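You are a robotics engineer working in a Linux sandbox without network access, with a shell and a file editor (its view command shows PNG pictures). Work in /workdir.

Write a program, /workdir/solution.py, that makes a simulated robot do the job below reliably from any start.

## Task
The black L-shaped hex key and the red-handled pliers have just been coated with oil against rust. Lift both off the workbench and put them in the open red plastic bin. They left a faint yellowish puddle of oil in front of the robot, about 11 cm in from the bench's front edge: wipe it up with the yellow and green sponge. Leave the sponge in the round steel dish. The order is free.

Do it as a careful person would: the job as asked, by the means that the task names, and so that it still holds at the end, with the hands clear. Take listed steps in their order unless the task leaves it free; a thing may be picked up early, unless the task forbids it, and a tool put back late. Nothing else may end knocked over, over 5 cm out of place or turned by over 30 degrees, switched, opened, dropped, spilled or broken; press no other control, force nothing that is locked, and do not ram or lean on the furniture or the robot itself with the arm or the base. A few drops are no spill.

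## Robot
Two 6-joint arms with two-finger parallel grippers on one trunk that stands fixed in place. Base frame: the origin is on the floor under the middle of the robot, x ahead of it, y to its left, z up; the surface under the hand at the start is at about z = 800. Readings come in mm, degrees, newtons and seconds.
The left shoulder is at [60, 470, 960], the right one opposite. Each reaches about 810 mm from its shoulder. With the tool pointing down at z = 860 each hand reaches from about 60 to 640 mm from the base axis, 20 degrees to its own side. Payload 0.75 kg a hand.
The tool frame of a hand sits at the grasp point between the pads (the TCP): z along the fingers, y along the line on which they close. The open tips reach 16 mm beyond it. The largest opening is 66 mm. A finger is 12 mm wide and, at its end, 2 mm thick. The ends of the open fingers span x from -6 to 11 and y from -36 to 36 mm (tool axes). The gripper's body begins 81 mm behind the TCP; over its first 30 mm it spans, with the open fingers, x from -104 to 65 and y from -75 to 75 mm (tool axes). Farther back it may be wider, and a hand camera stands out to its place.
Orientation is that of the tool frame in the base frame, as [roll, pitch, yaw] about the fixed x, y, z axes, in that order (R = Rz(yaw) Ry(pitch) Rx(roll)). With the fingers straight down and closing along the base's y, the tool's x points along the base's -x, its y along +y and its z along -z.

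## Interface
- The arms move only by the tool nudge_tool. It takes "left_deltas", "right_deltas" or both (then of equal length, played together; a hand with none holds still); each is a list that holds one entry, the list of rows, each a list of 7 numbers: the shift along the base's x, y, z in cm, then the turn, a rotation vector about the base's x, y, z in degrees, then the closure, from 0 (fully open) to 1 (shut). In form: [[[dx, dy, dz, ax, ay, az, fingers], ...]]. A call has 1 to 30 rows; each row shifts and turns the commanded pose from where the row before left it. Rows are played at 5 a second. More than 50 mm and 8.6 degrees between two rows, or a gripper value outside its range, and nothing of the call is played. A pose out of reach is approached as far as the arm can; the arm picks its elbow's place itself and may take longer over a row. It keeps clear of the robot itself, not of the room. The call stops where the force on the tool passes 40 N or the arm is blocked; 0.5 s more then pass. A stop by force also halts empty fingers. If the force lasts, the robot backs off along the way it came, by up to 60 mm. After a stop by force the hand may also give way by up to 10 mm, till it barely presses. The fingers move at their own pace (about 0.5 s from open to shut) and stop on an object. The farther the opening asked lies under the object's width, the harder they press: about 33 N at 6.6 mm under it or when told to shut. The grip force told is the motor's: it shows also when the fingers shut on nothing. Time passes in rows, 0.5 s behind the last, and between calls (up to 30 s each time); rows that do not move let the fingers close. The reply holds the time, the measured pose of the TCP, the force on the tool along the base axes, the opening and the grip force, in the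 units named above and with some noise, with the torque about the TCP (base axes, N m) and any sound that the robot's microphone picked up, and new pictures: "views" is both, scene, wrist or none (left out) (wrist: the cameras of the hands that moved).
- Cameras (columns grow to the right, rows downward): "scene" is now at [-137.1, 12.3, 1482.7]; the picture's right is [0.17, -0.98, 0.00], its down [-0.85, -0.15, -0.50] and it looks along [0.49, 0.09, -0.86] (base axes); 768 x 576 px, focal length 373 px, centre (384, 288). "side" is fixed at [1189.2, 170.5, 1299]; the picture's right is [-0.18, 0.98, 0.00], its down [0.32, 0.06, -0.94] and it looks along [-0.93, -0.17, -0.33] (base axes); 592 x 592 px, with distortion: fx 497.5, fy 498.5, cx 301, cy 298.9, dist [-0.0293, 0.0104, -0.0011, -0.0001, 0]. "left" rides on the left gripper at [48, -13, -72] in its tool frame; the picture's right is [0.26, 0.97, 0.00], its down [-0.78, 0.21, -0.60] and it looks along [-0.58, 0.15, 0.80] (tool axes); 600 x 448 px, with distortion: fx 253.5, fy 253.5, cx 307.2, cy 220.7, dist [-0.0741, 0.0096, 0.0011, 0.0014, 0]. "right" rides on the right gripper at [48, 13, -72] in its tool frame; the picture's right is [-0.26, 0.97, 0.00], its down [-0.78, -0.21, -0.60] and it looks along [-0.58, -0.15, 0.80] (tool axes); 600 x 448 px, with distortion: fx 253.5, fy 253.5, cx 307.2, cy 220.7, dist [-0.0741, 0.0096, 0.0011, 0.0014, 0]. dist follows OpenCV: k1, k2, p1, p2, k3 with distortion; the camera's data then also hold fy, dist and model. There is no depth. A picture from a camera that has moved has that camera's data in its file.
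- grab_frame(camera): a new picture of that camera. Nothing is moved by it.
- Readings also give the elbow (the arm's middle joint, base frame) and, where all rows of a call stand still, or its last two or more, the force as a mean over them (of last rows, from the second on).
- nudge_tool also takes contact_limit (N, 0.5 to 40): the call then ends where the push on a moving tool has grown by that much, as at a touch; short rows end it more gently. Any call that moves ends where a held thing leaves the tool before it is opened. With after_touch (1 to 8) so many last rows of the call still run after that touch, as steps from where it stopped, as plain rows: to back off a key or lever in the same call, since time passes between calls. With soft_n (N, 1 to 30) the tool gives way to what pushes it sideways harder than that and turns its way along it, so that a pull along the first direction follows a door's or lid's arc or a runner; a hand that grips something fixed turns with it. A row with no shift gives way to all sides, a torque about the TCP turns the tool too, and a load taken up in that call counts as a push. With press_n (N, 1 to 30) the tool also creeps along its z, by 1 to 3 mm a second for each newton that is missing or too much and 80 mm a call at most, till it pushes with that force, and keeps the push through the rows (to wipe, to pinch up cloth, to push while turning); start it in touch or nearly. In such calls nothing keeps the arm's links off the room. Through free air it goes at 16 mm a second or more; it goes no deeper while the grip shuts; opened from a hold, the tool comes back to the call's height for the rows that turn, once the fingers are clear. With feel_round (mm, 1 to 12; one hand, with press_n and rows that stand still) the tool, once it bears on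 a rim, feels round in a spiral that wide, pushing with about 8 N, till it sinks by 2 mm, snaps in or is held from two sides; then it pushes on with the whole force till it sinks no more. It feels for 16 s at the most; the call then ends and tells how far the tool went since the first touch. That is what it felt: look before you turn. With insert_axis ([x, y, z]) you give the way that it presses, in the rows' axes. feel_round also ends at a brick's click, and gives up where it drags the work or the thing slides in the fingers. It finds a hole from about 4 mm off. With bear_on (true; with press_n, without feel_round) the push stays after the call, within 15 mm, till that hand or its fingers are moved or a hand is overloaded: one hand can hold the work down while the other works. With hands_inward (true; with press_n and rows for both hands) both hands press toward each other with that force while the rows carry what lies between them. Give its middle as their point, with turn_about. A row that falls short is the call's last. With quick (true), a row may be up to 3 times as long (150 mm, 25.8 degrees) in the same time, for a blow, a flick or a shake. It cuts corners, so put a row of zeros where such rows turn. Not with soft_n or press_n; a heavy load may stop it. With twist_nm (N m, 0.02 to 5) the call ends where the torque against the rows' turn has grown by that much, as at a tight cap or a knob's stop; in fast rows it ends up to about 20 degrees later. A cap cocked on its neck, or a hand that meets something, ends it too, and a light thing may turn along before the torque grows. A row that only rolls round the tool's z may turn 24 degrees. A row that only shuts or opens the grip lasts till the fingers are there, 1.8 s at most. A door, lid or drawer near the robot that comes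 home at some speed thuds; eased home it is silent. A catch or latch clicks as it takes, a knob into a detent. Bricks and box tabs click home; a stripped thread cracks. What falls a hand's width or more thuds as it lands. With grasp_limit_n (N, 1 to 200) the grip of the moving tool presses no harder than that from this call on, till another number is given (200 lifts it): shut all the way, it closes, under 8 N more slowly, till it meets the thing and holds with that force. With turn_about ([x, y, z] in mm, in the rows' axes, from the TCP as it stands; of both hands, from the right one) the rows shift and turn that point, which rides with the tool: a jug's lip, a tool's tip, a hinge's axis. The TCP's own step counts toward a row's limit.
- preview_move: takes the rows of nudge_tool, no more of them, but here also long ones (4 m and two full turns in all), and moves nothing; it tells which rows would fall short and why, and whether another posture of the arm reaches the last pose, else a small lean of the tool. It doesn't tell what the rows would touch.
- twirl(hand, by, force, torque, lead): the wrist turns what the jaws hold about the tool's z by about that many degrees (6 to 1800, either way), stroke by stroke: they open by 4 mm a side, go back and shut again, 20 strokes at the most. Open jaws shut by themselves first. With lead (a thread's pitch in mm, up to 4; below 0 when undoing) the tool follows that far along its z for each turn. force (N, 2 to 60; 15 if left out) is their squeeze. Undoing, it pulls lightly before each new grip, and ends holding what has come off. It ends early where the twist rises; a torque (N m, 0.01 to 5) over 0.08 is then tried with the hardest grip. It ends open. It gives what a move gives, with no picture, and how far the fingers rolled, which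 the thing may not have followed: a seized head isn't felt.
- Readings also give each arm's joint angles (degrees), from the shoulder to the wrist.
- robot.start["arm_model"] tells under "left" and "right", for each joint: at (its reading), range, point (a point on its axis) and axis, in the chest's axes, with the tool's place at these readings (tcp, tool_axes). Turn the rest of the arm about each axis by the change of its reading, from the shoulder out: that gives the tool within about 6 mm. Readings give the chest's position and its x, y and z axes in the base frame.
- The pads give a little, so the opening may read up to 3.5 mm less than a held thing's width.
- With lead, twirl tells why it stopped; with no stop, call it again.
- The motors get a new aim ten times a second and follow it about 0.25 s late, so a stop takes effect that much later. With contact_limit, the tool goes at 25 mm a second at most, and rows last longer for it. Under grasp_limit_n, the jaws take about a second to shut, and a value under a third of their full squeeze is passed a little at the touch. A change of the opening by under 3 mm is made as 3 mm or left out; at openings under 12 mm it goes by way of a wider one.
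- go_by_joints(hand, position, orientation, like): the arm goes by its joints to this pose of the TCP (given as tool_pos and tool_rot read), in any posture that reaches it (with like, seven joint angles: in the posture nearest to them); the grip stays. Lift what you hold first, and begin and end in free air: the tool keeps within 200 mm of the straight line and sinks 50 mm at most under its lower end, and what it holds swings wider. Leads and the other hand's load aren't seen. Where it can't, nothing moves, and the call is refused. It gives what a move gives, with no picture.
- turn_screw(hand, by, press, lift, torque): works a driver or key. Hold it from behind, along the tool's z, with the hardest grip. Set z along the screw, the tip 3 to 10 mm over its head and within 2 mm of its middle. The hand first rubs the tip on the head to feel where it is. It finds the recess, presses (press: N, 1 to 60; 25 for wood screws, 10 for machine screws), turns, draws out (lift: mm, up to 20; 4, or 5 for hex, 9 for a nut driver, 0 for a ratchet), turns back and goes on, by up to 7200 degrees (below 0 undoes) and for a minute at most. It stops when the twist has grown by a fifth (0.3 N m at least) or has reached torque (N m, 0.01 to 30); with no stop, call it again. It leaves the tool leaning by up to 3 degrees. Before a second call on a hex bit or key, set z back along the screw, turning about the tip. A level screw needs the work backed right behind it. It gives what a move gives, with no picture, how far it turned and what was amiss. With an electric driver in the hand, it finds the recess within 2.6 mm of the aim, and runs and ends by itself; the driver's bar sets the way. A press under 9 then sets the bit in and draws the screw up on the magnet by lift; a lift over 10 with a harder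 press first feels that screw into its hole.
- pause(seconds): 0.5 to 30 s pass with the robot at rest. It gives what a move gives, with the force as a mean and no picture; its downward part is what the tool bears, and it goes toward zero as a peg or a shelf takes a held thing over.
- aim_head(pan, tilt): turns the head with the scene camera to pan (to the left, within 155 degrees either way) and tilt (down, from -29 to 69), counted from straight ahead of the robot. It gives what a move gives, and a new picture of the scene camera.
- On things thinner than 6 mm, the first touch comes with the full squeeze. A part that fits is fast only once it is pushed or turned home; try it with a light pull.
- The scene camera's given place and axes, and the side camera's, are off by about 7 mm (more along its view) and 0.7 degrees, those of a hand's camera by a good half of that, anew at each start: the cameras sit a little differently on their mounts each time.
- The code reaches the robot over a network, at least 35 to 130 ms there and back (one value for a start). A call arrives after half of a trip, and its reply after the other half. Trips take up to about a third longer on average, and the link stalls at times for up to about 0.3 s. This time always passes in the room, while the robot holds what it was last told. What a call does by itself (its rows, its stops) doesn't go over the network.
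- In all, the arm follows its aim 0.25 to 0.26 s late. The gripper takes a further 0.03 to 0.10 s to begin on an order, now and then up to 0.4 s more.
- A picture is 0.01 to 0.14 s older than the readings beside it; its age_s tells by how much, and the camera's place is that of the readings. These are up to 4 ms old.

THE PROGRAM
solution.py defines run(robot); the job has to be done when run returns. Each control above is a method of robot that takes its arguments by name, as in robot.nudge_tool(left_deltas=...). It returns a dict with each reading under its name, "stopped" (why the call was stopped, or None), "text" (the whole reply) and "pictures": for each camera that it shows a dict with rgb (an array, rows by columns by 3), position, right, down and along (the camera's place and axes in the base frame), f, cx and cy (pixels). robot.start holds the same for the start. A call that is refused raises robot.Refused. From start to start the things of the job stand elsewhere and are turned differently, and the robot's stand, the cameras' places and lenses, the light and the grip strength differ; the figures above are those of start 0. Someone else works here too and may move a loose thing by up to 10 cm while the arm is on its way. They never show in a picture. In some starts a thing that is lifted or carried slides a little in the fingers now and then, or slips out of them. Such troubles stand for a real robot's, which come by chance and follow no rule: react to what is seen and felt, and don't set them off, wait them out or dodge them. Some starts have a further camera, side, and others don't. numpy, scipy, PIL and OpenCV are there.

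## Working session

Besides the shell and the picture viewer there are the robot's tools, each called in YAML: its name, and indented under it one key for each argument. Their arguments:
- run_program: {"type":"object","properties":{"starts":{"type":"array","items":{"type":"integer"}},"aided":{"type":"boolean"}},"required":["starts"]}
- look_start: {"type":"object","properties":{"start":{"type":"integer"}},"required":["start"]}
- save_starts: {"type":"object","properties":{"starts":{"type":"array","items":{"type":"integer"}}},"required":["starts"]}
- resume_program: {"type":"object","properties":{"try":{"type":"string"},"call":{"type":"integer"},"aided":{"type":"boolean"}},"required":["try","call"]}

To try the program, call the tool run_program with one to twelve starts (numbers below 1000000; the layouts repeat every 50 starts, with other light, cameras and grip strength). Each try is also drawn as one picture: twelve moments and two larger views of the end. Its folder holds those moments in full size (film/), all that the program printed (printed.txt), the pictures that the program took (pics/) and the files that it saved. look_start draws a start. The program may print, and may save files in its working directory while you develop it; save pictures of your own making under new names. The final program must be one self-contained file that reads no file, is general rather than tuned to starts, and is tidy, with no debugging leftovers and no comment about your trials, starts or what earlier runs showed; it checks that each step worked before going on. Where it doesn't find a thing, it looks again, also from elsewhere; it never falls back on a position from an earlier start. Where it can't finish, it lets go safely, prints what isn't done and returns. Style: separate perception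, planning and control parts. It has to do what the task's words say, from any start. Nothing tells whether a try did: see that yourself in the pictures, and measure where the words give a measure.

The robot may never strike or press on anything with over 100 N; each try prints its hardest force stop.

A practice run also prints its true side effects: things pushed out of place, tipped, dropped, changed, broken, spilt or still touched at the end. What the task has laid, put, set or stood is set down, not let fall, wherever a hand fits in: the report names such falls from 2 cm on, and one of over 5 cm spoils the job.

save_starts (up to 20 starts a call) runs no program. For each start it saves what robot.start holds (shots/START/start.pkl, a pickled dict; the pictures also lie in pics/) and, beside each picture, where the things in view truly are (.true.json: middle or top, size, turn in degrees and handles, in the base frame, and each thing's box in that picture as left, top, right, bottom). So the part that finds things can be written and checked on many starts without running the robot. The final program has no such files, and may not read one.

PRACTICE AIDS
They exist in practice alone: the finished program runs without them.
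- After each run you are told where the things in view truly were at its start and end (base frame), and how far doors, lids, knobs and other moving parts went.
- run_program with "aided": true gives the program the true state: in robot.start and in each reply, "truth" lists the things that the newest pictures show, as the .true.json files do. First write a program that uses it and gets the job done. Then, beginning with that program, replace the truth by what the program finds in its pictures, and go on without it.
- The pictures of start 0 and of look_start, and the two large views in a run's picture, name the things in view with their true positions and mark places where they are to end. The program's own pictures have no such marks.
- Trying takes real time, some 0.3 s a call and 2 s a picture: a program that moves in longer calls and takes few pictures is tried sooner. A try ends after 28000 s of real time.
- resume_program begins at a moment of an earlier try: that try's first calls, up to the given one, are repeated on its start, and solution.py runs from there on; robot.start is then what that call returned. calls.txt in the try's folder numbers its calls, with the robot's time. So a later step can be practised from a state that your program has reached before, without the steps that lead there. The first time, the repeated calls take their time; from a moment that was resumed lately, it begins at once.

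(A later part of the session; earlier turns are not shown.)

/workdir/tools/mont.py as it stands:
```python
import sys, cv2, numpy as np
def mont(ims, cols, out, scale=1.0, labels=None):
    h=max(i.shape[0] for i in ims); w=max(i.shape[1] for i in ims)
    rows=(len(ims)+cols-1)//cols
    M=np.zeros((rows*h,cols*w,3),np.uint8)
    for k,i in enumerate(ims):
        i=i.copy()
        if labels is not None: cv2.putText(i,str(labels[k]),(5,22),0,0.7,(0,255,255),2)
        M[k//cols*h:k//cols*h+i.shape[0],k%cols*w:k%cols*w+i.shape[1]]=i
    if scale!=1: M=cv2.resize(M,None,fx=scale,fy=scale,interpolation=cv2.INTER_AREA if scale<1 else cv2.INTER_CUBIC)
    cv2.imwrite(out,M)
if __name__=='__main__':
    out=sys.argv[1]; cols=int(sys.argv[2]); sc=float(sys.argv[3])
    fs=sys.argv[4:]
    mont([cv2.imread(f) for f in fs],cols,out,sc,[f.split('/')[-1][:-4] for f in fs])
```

View /workdir/view/a.png

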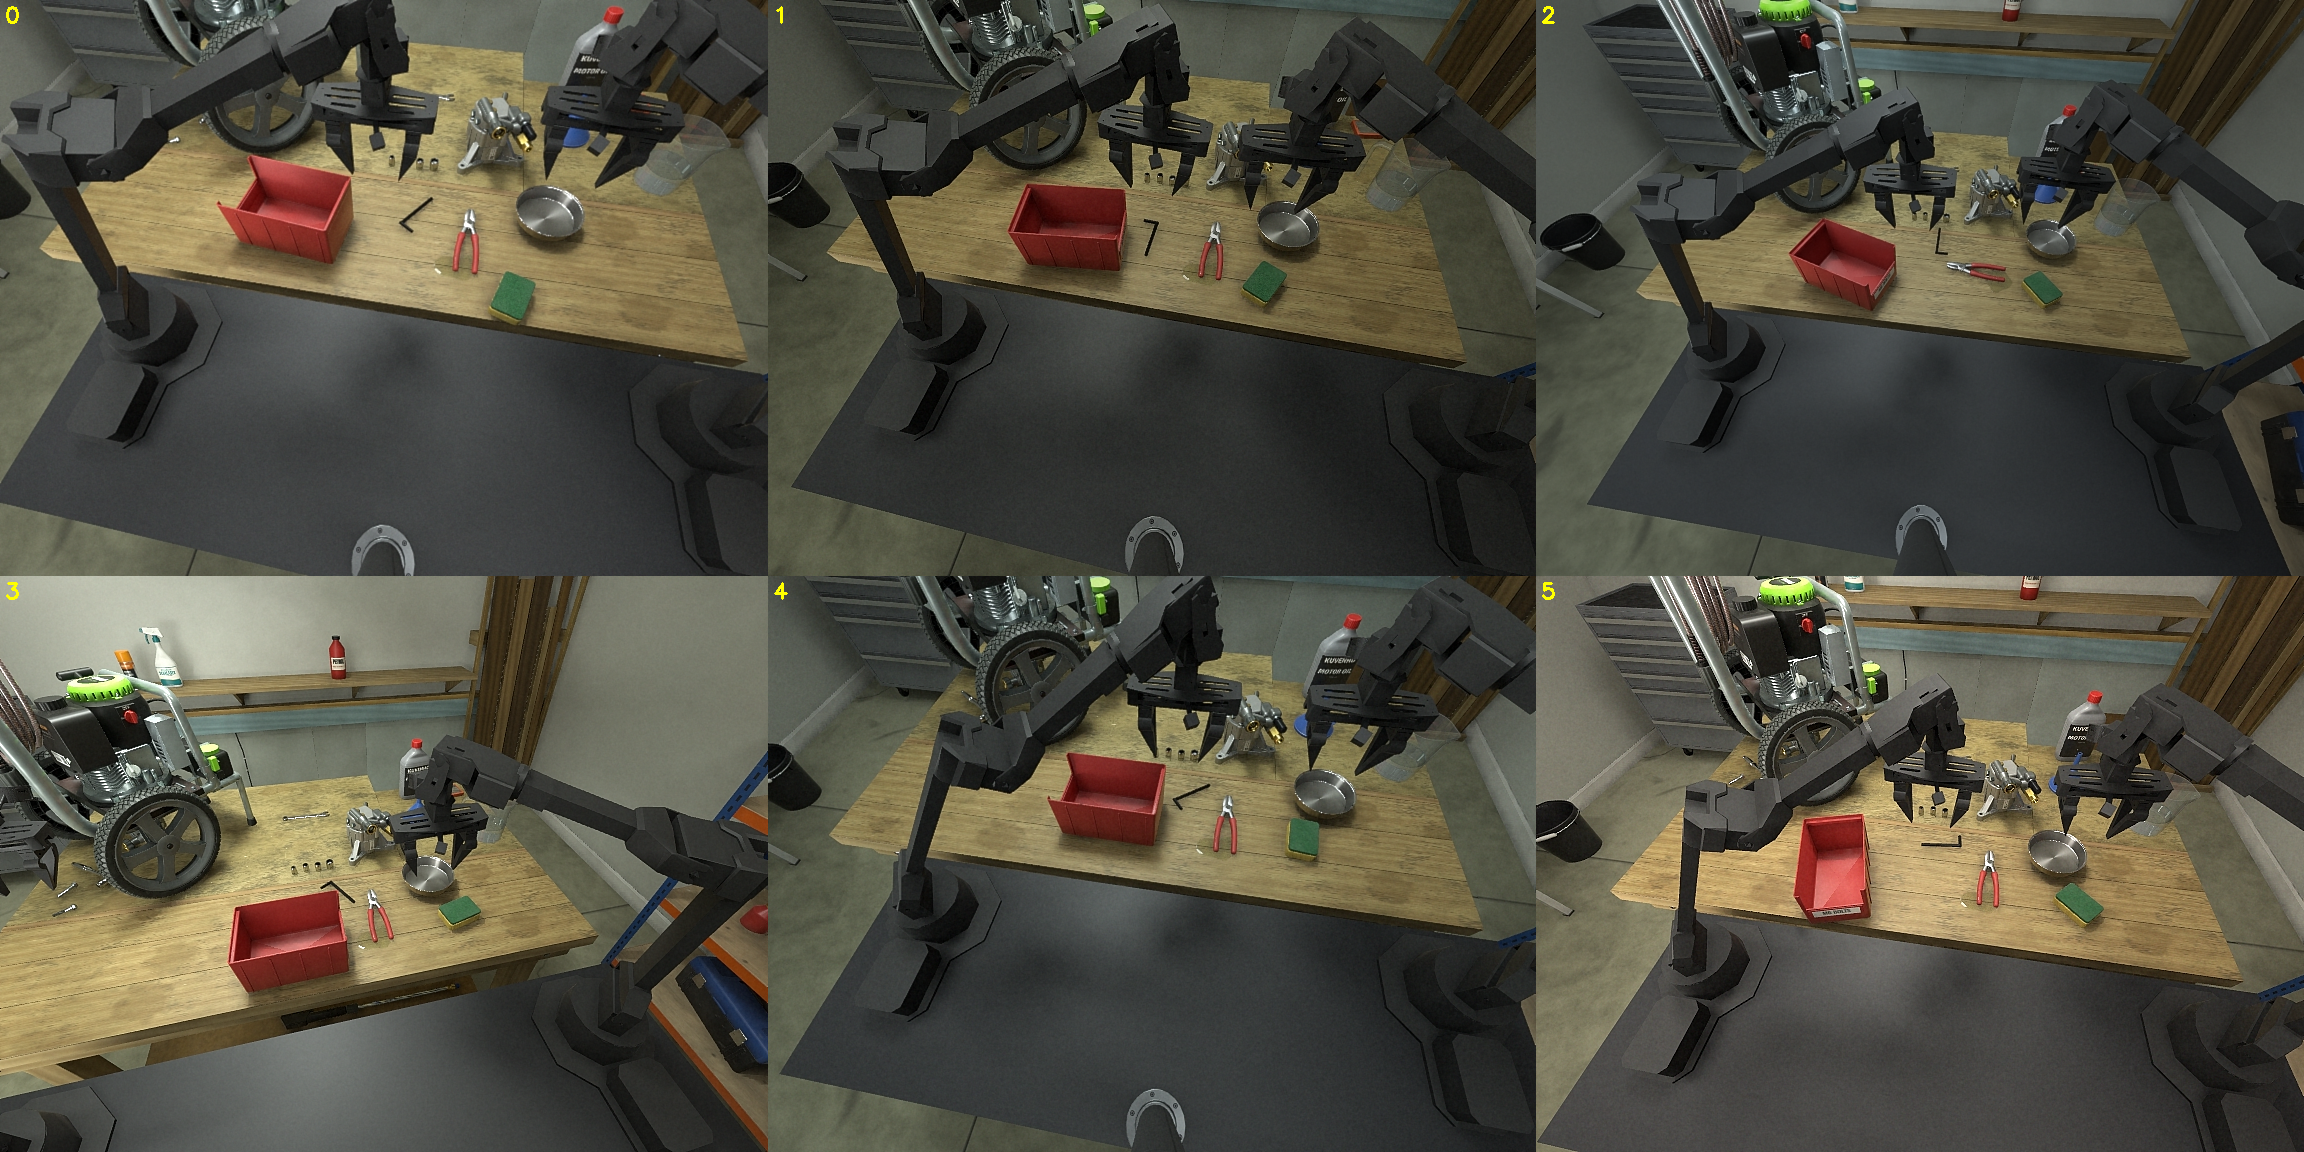

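View /workdir/view/b.png

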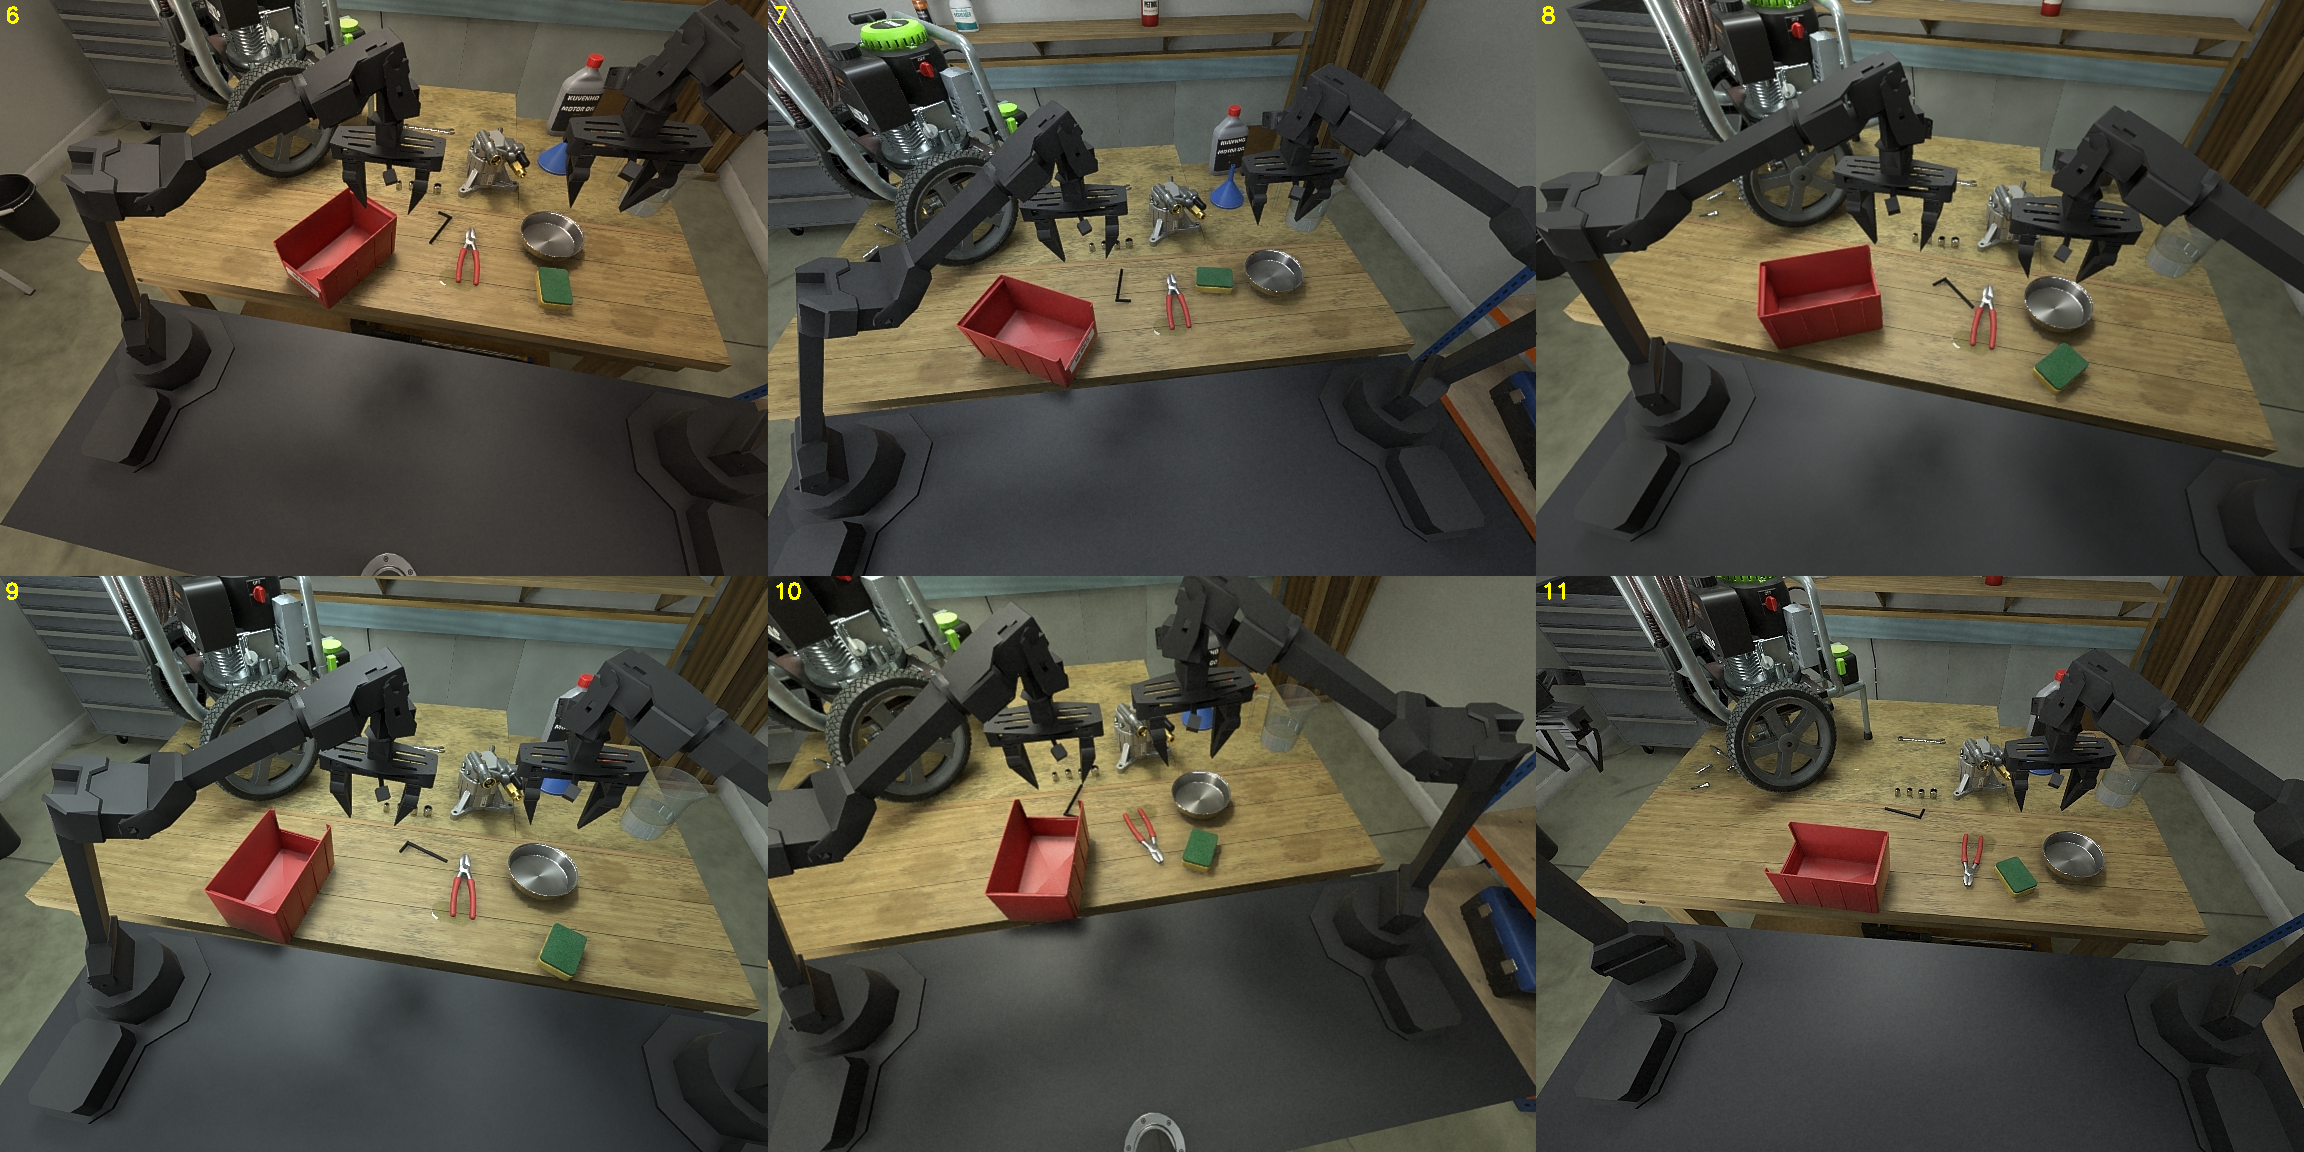

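```bash
cd /workdir; cat > tools/geo.py <<'E'
import numpy as np, cv2, pickle, json
def project(cam, P):
    P=np.asarray(P,float); d=P-np.asarray(cam['position'])
    z=d@np.asarray(cam['along']); x=d@np.asarray(cam['right'])/z; y=d@np.asarray(cam['down'])/z
    if cam.get('dist') is not None:
        k1,k2,p1,p2,k3=cam['dist']; r2=x*x+y*y; g=1+k1*r2+k2*r2*r2+k3*r2**3
        x,y=x*g+2*p1*x*y+p2*(r2+2*x*x), y*g+p1*(r2+2*y*y)+2*p2*x*y
    return np.stack([cam['f']*x+cam['cx'],cam.get('fy',cam['f'])*y+cam['cy']],-1)
def ortho(cam,x0,x1,y0,y1,res=1.0,z=800):
    xs=np.arange(x1,x0,-res); ys=np.arange(y1,y0,-res)
    X,Y=np.meshgrid(xs,ys,indexing='ij')
    uv=project(cam,np.stack([X,Y,np.full_like(X,z)],-1)).astype(np.float32)
    return cv2.remap(np.ascontiguousarray(cam['rgb']),uv[...,0],uv[...,1],cv2.INTER_CUBIC)
def load(s):
    d=pickle.load(open(f'/workdir/shots/{s}/start.pkl','rb'))
    T={}
    for c in d['pictures']:
        for t in json.load(open(f'/workdir/shots/{s}/pics/000_{c}.true.json'))['things']: T[t['name']]=t
    return d,T
E
python3 - <<'E'
import sys
sys.path.insert(0,'tools')
from mont import *; from geo import *
for name,ss in (('a',[0,2,3,10]),('b',[11,12,13,15])):
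    ims=[];L=[]
    for s in ss:
        d,T=load(s)
        for c in ('scene','left','right','side'):
            ims.append(ortho(d['pictures'][c],180,600,-280,140,1.0)[:,:,::-1]);L.append(f'{s} {c}')
    mont(ims,4,f'view/{name}.png',1,L)
E
```

```text
(no output)
```

View /workdir/view/a.png

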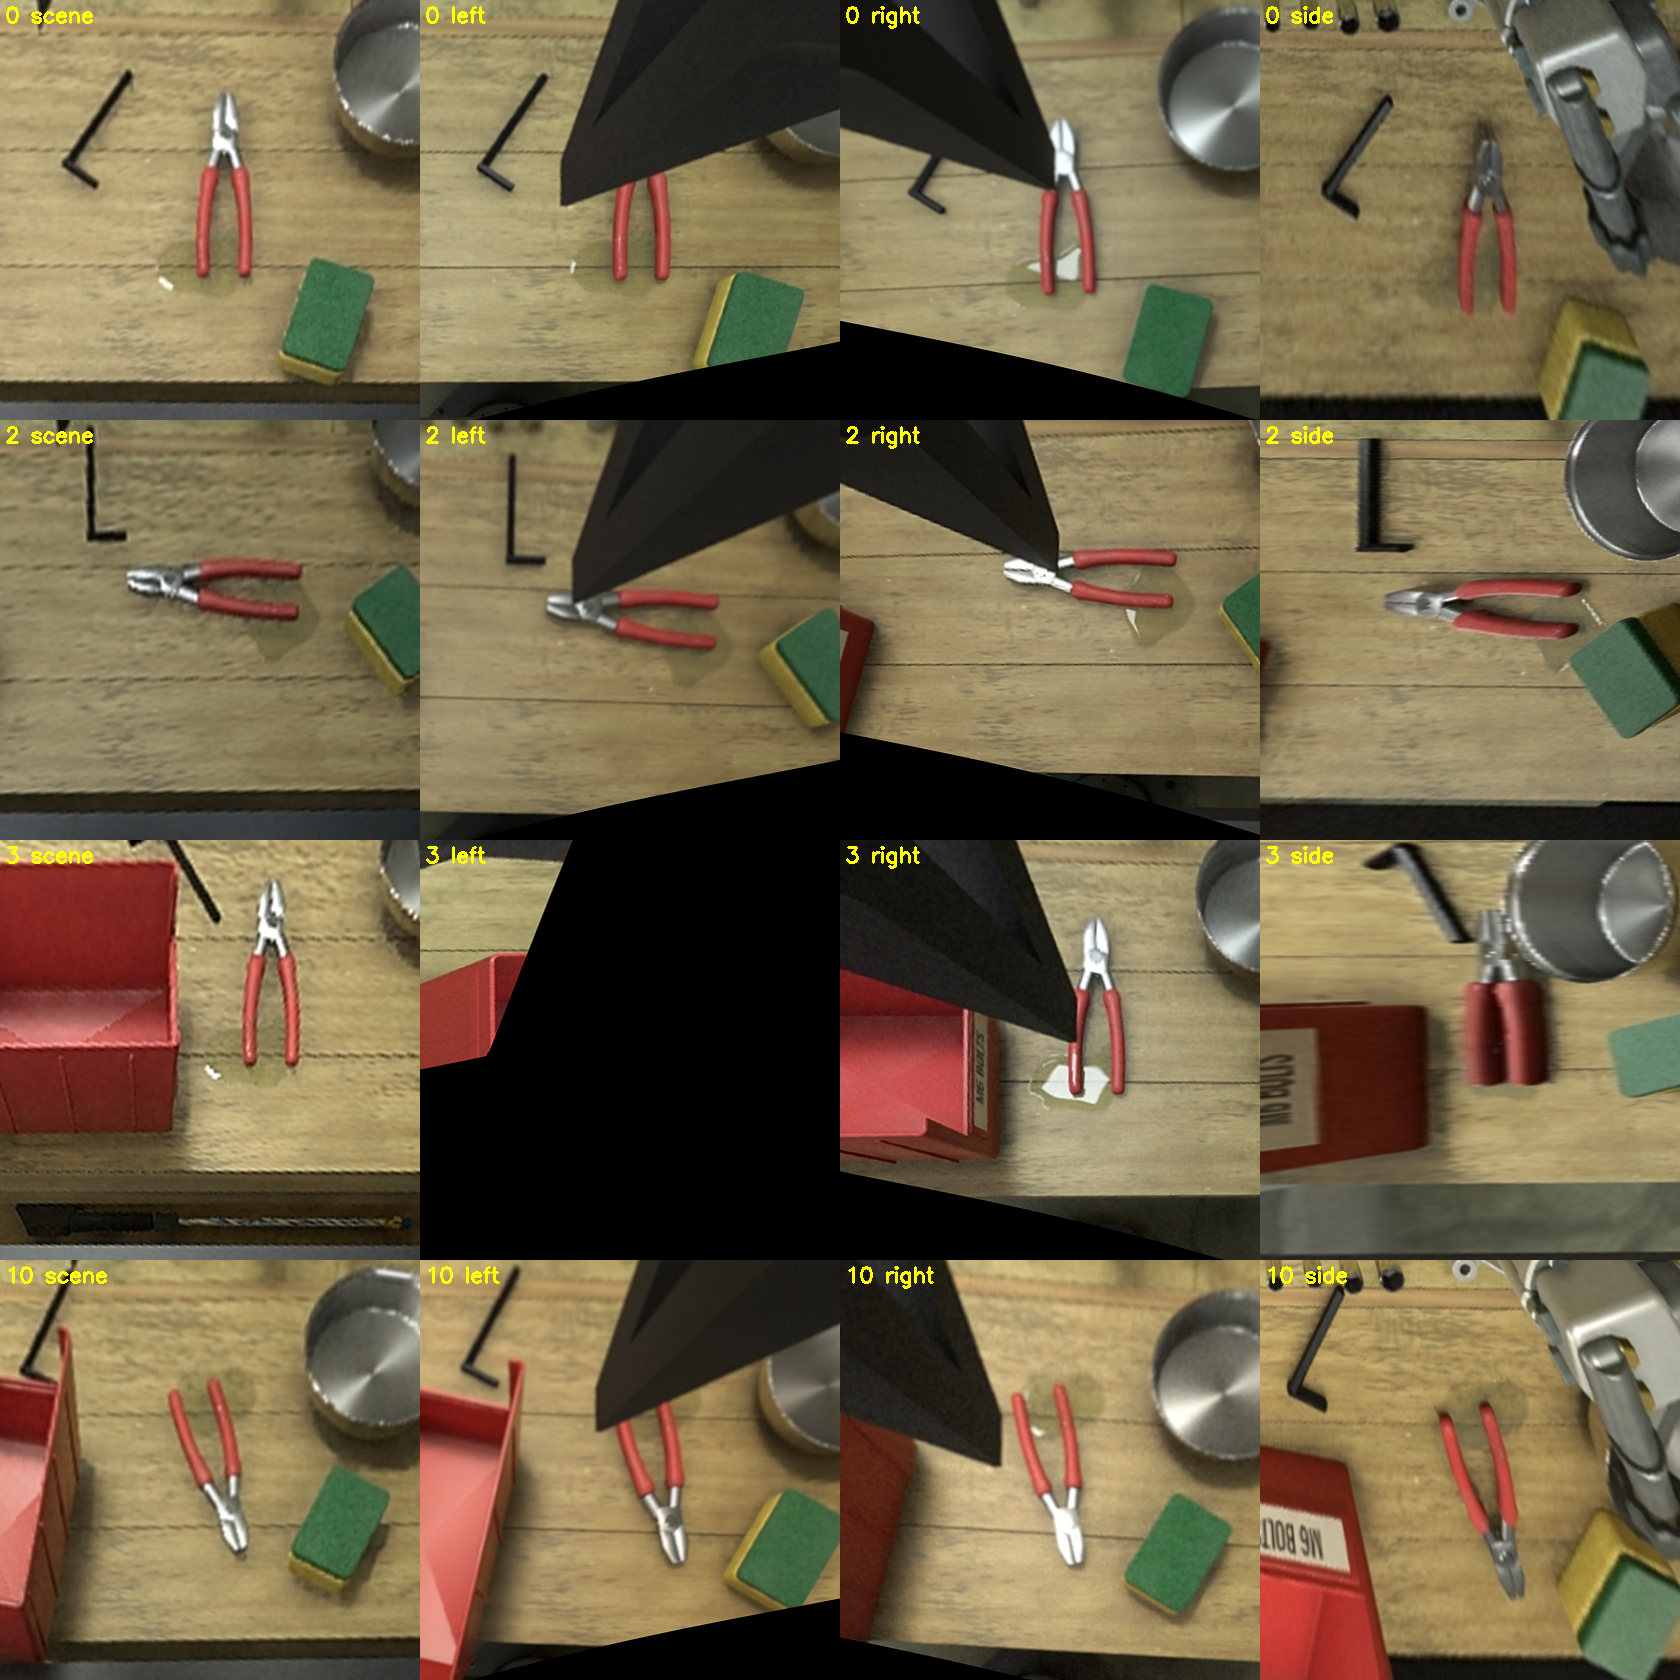

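View /workdir/view/b.png

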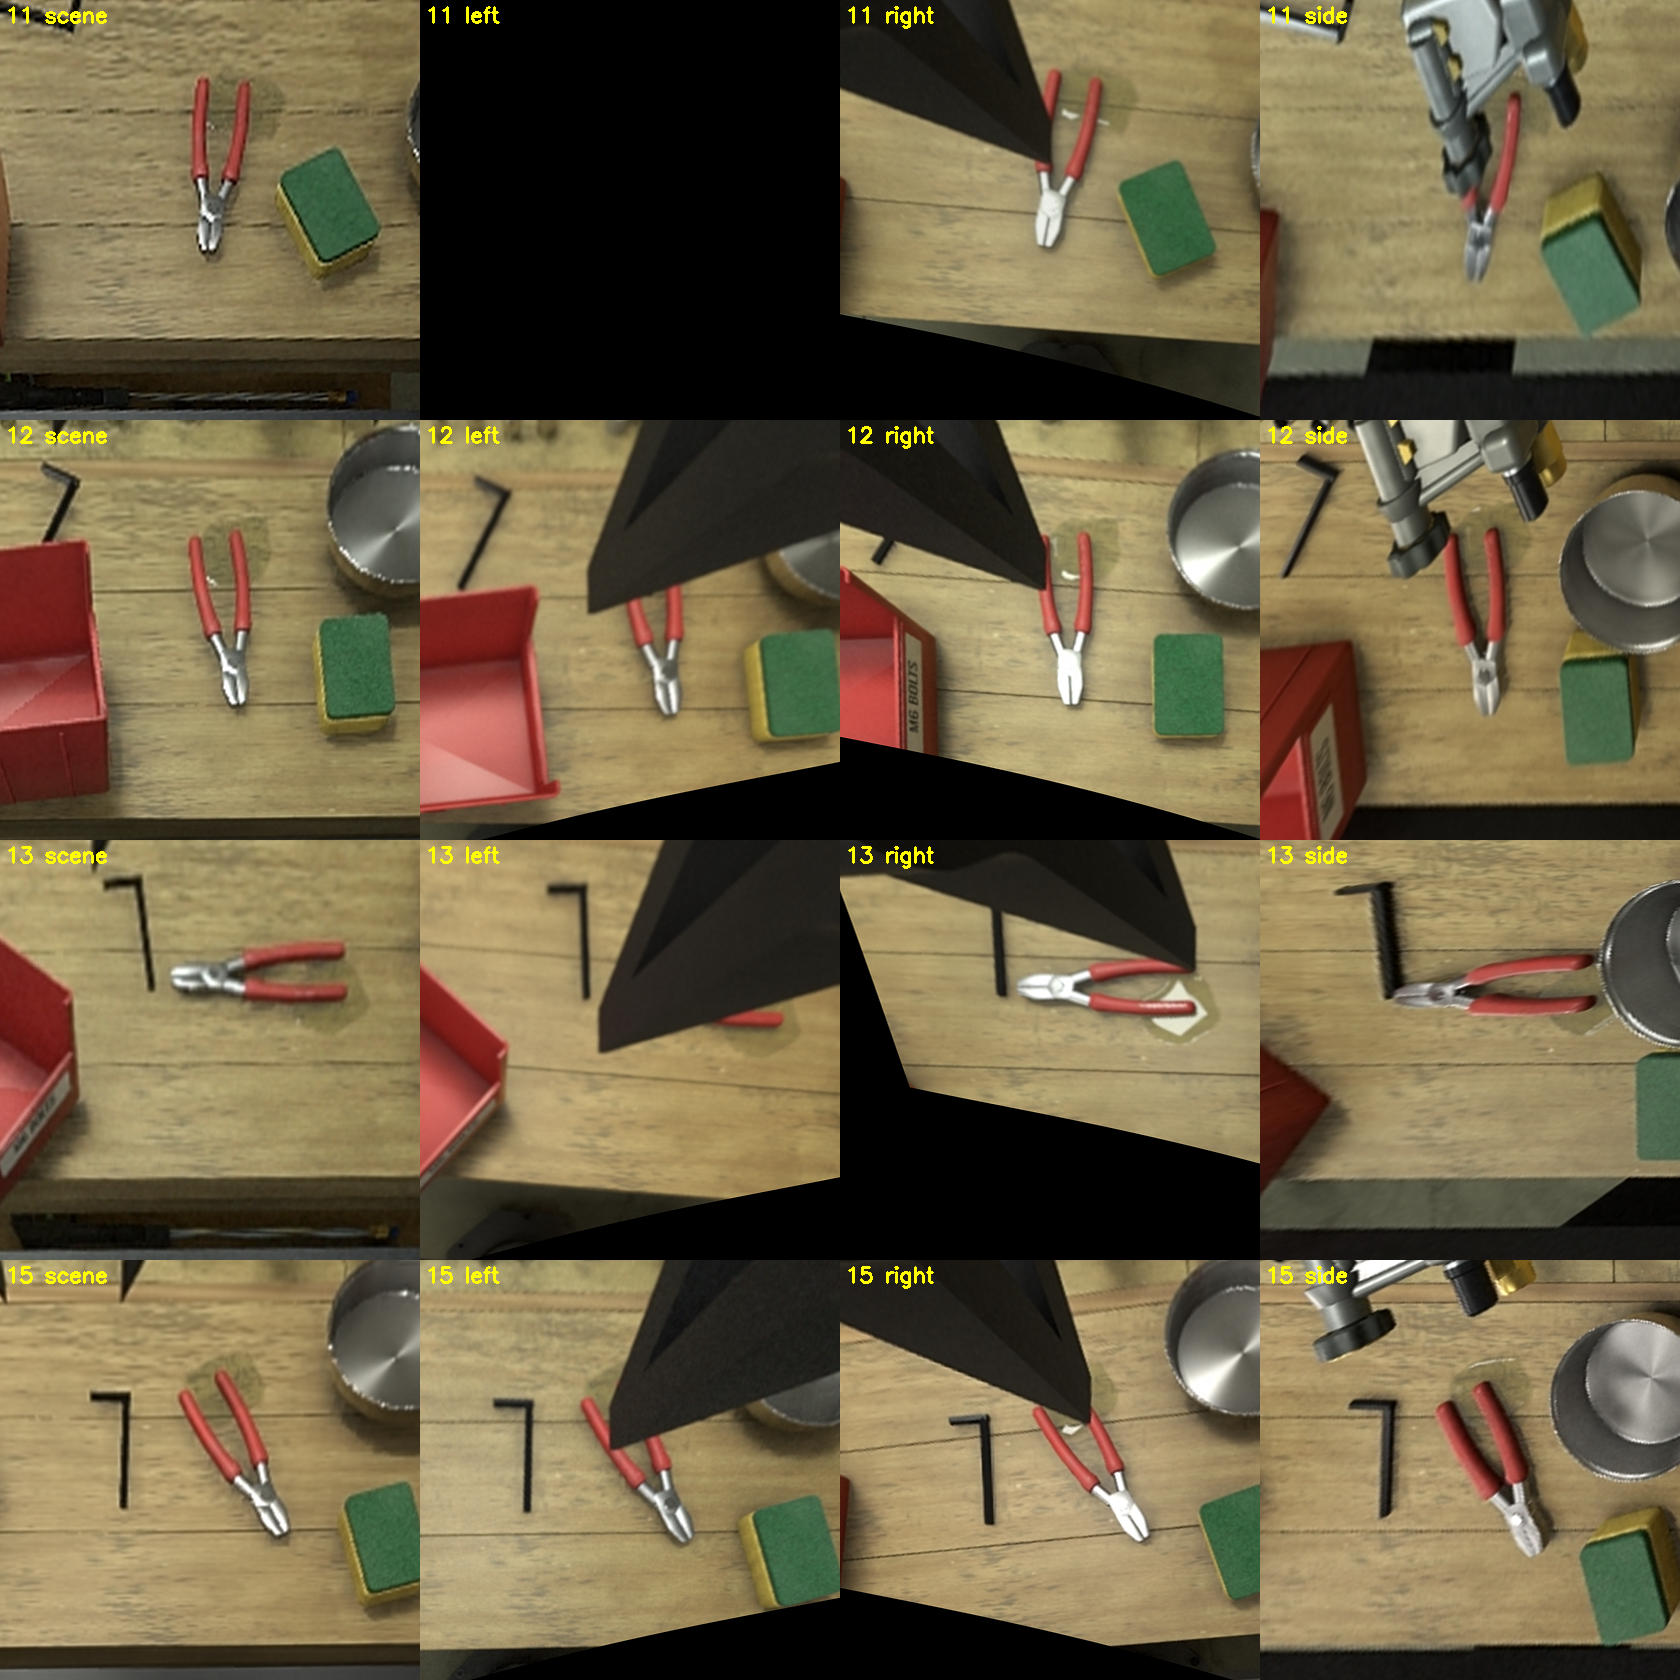

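```bash
cd /workdir; cat > solution.py <<'E'
import numpy as np, pickle
from scipy.spatial.transform import Rotation as Rot
def run(robot):
    log=[]
    def show(tag,r,h):
        print(tag,'t',r['t'],r[h+'_tool_pos'],r[h+'_tool_rot'],'F',r[h+'_ft_force'],'w',r[h+'_width'],r[h+'_gripper_force'],r['stopped'])
        log.append((tag,r))
    def mv(h,d,rv=(0,0,0),g=0,n=None,tag='',**k):
        d=np.array(d,float); rv=np.array(rv,float)
        n=n or max(1,int(np.ceil(max(np.linalg.norm(d)/25,np.linalg.norm(rv)/6))))
        rows=[list(d/n/10)+list(rv/n)+[g]]*n
        r=robot.nudge_tool(**{h+'_deltas':[[[float(v) for v in x] for x in rows]]},**k)
        show(tag+str(d),r,h); return r
    r=robot.start
    r=mv('left',(0,0,0),n=2); print(r['text'])
    r=mv('left',(0,0,0),n=2)
    r=mv('left',(50,0,0))
    r=mv('left',(0,0,0),n=2)
    r=mv('left',(-50,0,0))
    r=mv('left',(0,0,0),n=2)
    r=mv('left',(0,0,0),g=1,n=3,views='wrist')
    r=mv('left',(0,0,0),g=0.5,n=3,views='wrist')
    r=mv('left',(60,0,-100),views='both'); print(r['text'])
    r=mv('left',(0,0,-70),views='both')
    r=mv('left',(0,0,-50),views='both')
    r=mv('left',(0,0,-30),views='both')
    for i in range(14):
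        r=mv('left',(0,0,-4),g=0.5,n=1)
        if abs(r['left_ft_force'][2])>25: break
    r=mv('left',(0,0,0),g=0.5,n=3,views='both')
    for i in range(8):
        r=mv('left',(0,0,4),g=0.5,n=1)
    r=mv('left',(0,0,30),g=0.5)
    r=mv('left',(0,0,-70),g=0.5,n=14,contact_limit=5); print(r['text'])
    r=mv('left',(0,0,0),g=0.5,n=3)
    r=mv('left',(0,0,30),g=0.5)
    r=mv('left',(0,0,-70),g=0.5,n=14,contact_limit=10); print(r['text'])
    r=mv('left',(0,0,0),g=0.5,n=3)
    r=mv('left',(0,0,200),g=0.0)
    print(robot.preview_move(left_deltas=[[[30,-30,-10,0,0,0,0]]])['text'])
    r=mv('right',(0,0,-100),views='both')
    r=mv('right',(40,0,0),views='wrist')
    r=mv('right',(0,60,0),views='wrist')
    r=mv('right',(0,0,-60),views='wrist')
    r=mv('right',(0,0,0),(0,0,90),views='both')
    r=mv('right',(0,0,0),(0,0,-180),views='both')
    r=robot.grab_frame(camera='side'); print(r.keys())
    r=robot.aim_head(pan=0,tilt=50); print(r['text'])
    pickle.dump(log,open('log.pkl','wb'))
E
```

```text
(no output)
```

run_program:
  starts: [0]
  aided: true

```text
start 0: the program ran to its end; ended at 58 s after 51 calls; force stops 0; side effects: sponge was laid on the spill, not wiped over it; picture: runs/003_start0/film.png
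truly, at the start (base frame, mm): hex key middle [459.0, 33.0, 805.0], turned -124.0 degrees; parts bin middle [370.0, 309.0, 862.0], turned 174.0 degrees; pliers middle [401.0, -88.0, 808.0], turned 0.0 degrees; sponge middle [264.0, -176.0, 816.0]; steel parts dish middle [490.0, -250.0, 821.0], turned -90.0 degrees; new pump inlet nut middle [611.0, -107.0, 937.0], turned to -0.0 degrees (shut 0.0, open 360.0)
truly, at the end (base frame, mm): hex key middle [459.0, 33.0, 805.0], turned -124.0 degrees; parts bin middle [370.0, 309.0, 862.0], turned 174.0 degrees; pliers middle [401.0, -88.0, 808.0], turned 0.0 degrees; sponge middle [264.0, -176.0, 816.0]; steel parts dish middle [490.0, -250.0, 821.0], turned -90.0 degrees; new pump inlet nut middle [611.0, -107.0, 937.0], turned to -0.0 degrees (shut 0.0, open 360.0); socket middle [619.0, 22.0, 813.0], turned -55.0 degrees; socket middle [615.0, 58.0, 813.0], turned -75.0 degrees; new pump middle [700.0, -100.0, 876.0], turned 110.0 degrees; new pump soap barb middle [703.0, -184.0, 880.0], slid to 0.0 (shut 0.0, open 0.0); socket middle [619.0, 94.0, 813.0], turned -95.0 degrees; socket middle [615.0, 130.0, 813.0], turned -115.0 degrees
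truly, parts that move: new pump inlet nut turns from 0 (shut) to 360 (open) degrees: -0 at the start, -0 to -0 on the way, -0 at the end; new pump soap barb slides from 0 (shut) to 0 (open) mm: 0 at the start, 0 to 0 on the way, 0 at the end
 33.0
left_gripper_force: 0.1
left_joint angles: [53.6, 28.0, 0.0, 87.6, 0.2, 67.7, 53.3]
left_elbow: [175.0, 314.1, 1197.0]
right_tool_pos: [304.4, -181.6, 1112.2]
right_tool_rot: [-179.5, -0.2, -179.8]
right_ft_force: [-0.4, 0.6, -0.2]
right_torque: [0.03, 0.03, -0.02]
right_width: 65.9
right_gripper_force: 0.1
right_joint angles: [49.8, 5.0, 0.0, 73.7, -0.1, 101.8, 49.6]
right_elbow: [115.0, -405.0, 1254.1]
left joints allow a turn about the tool's z of: [220.0, -120.0]
chest position: [0.0, 0.1, 960.0]
chest axes: [[1.0, 0.0, 0.0], [0.0, 1.0, 0.0], [0.0, 0.0, 1.0]]
head pan, tilt: [10.0, 59.8]
stopped in row 4 (left hand): the force on the tool changed by as much as was asked; the commanded pose now lies on the row's line, as far along as the tool got
[0. 0. 0.] t 39.7 [328.6, 105.0, 867.2] [177.7, -1.8, 179.9] F [6.2, -9.2, 2.3] w 33.0 0.1 None
[  0.   0. 200.] t 41.9 [331.4, 101.9, 1064.1] [177.7, -1.7, -180.0] F [-6.3, 10.2, -9.4] w 65.9 0.0 None
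left hand would fall short: row 1 (row 1: the arm is stretched; short by 368.0 mm and 0.0 degrees; no clear posture reaches the last pose from here)
[   0.    0. -100.] t 43.3 [304.2, -181.7, 1010.4] [-179.0, -0.6, -179.9] F [8.7, 10.2, 3.9] w 65.9 0.1 None
[40.  0.  0.] t 44.3 [339.9, -183.5, 1013.7] [-179.8, 0.0, -179.9] F [-10.8, -10.8, -5.8] w 65.9 0.0 None
[ 0. 60.  0.] t 45.5 [343.0, -125.0, 1013.6] [-179.7, -0.1, -179.8] F [-10.8, -15.0, -6.3] w 65.9 0.1 None
[  0.   0. -60.] t 46.7 [343.6, -122.8, 958.6] [179.9, 0.3, -179.8] F [2.8, 1.3, 5.3] w 65.9 0.0 None
[0. 0. 0.] t 50.3 [341.7, -123.7, 954.7] [179.4, 0.0, -90.2] F [-5.9, -7.2, 0.2] w 65.9 0.0 None
[0. 0. 0.] t 56.9 [342.2, -124.8, 953.6] [-179.8, 1.2, 90.6] F [-10.2, -13.4, -4.0] w 65.9 0.0 None
dict_keys(['stopped', 'text', 'taken', 'truth', 'pictures'])
t: 58.3
left_tool_pos: [331.4, 101.3, 1067.7]
left_tool_rot: [178.0, -1.5, -180.0]
left_ft_force: [-2.0, 1.5, -1.1]
left_torque: [-0.09, -0.15, 0.04]
left_width: 65.9
left_gripper_force: 0.1
left_joint angles: [53.6, 22.9, 0.0, 56.8, 0.1, 102.9, 53.5]
left_elbow: [162.0, 332.0, 1213.1]
right_tool_pos: [342.3, -124.6, 953.7]
right_tool_rot: [-179.8, 1.2, 90.5]
right_ft_force: [-9.5, -13.0, -2.4]
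right_torque: [0.18, -0.28, 0.06]
right_width: 65.9
right_gripper_force: 0.0
right_joint angles: [51.0, 19.8, 0.0, 83.4, -0.6, 77.8, 140.5]
right_elbow: [159.1, -347.0, 1221.9]
chest position: [0.0, 0.1, 960.0]
chest axes: [[1.0, 0.0, 0.0], [0.0, 1.0, 0.0], [0.0, 0.0, 1.0]]
head pan, tilt: [0.1, 50.0]
```

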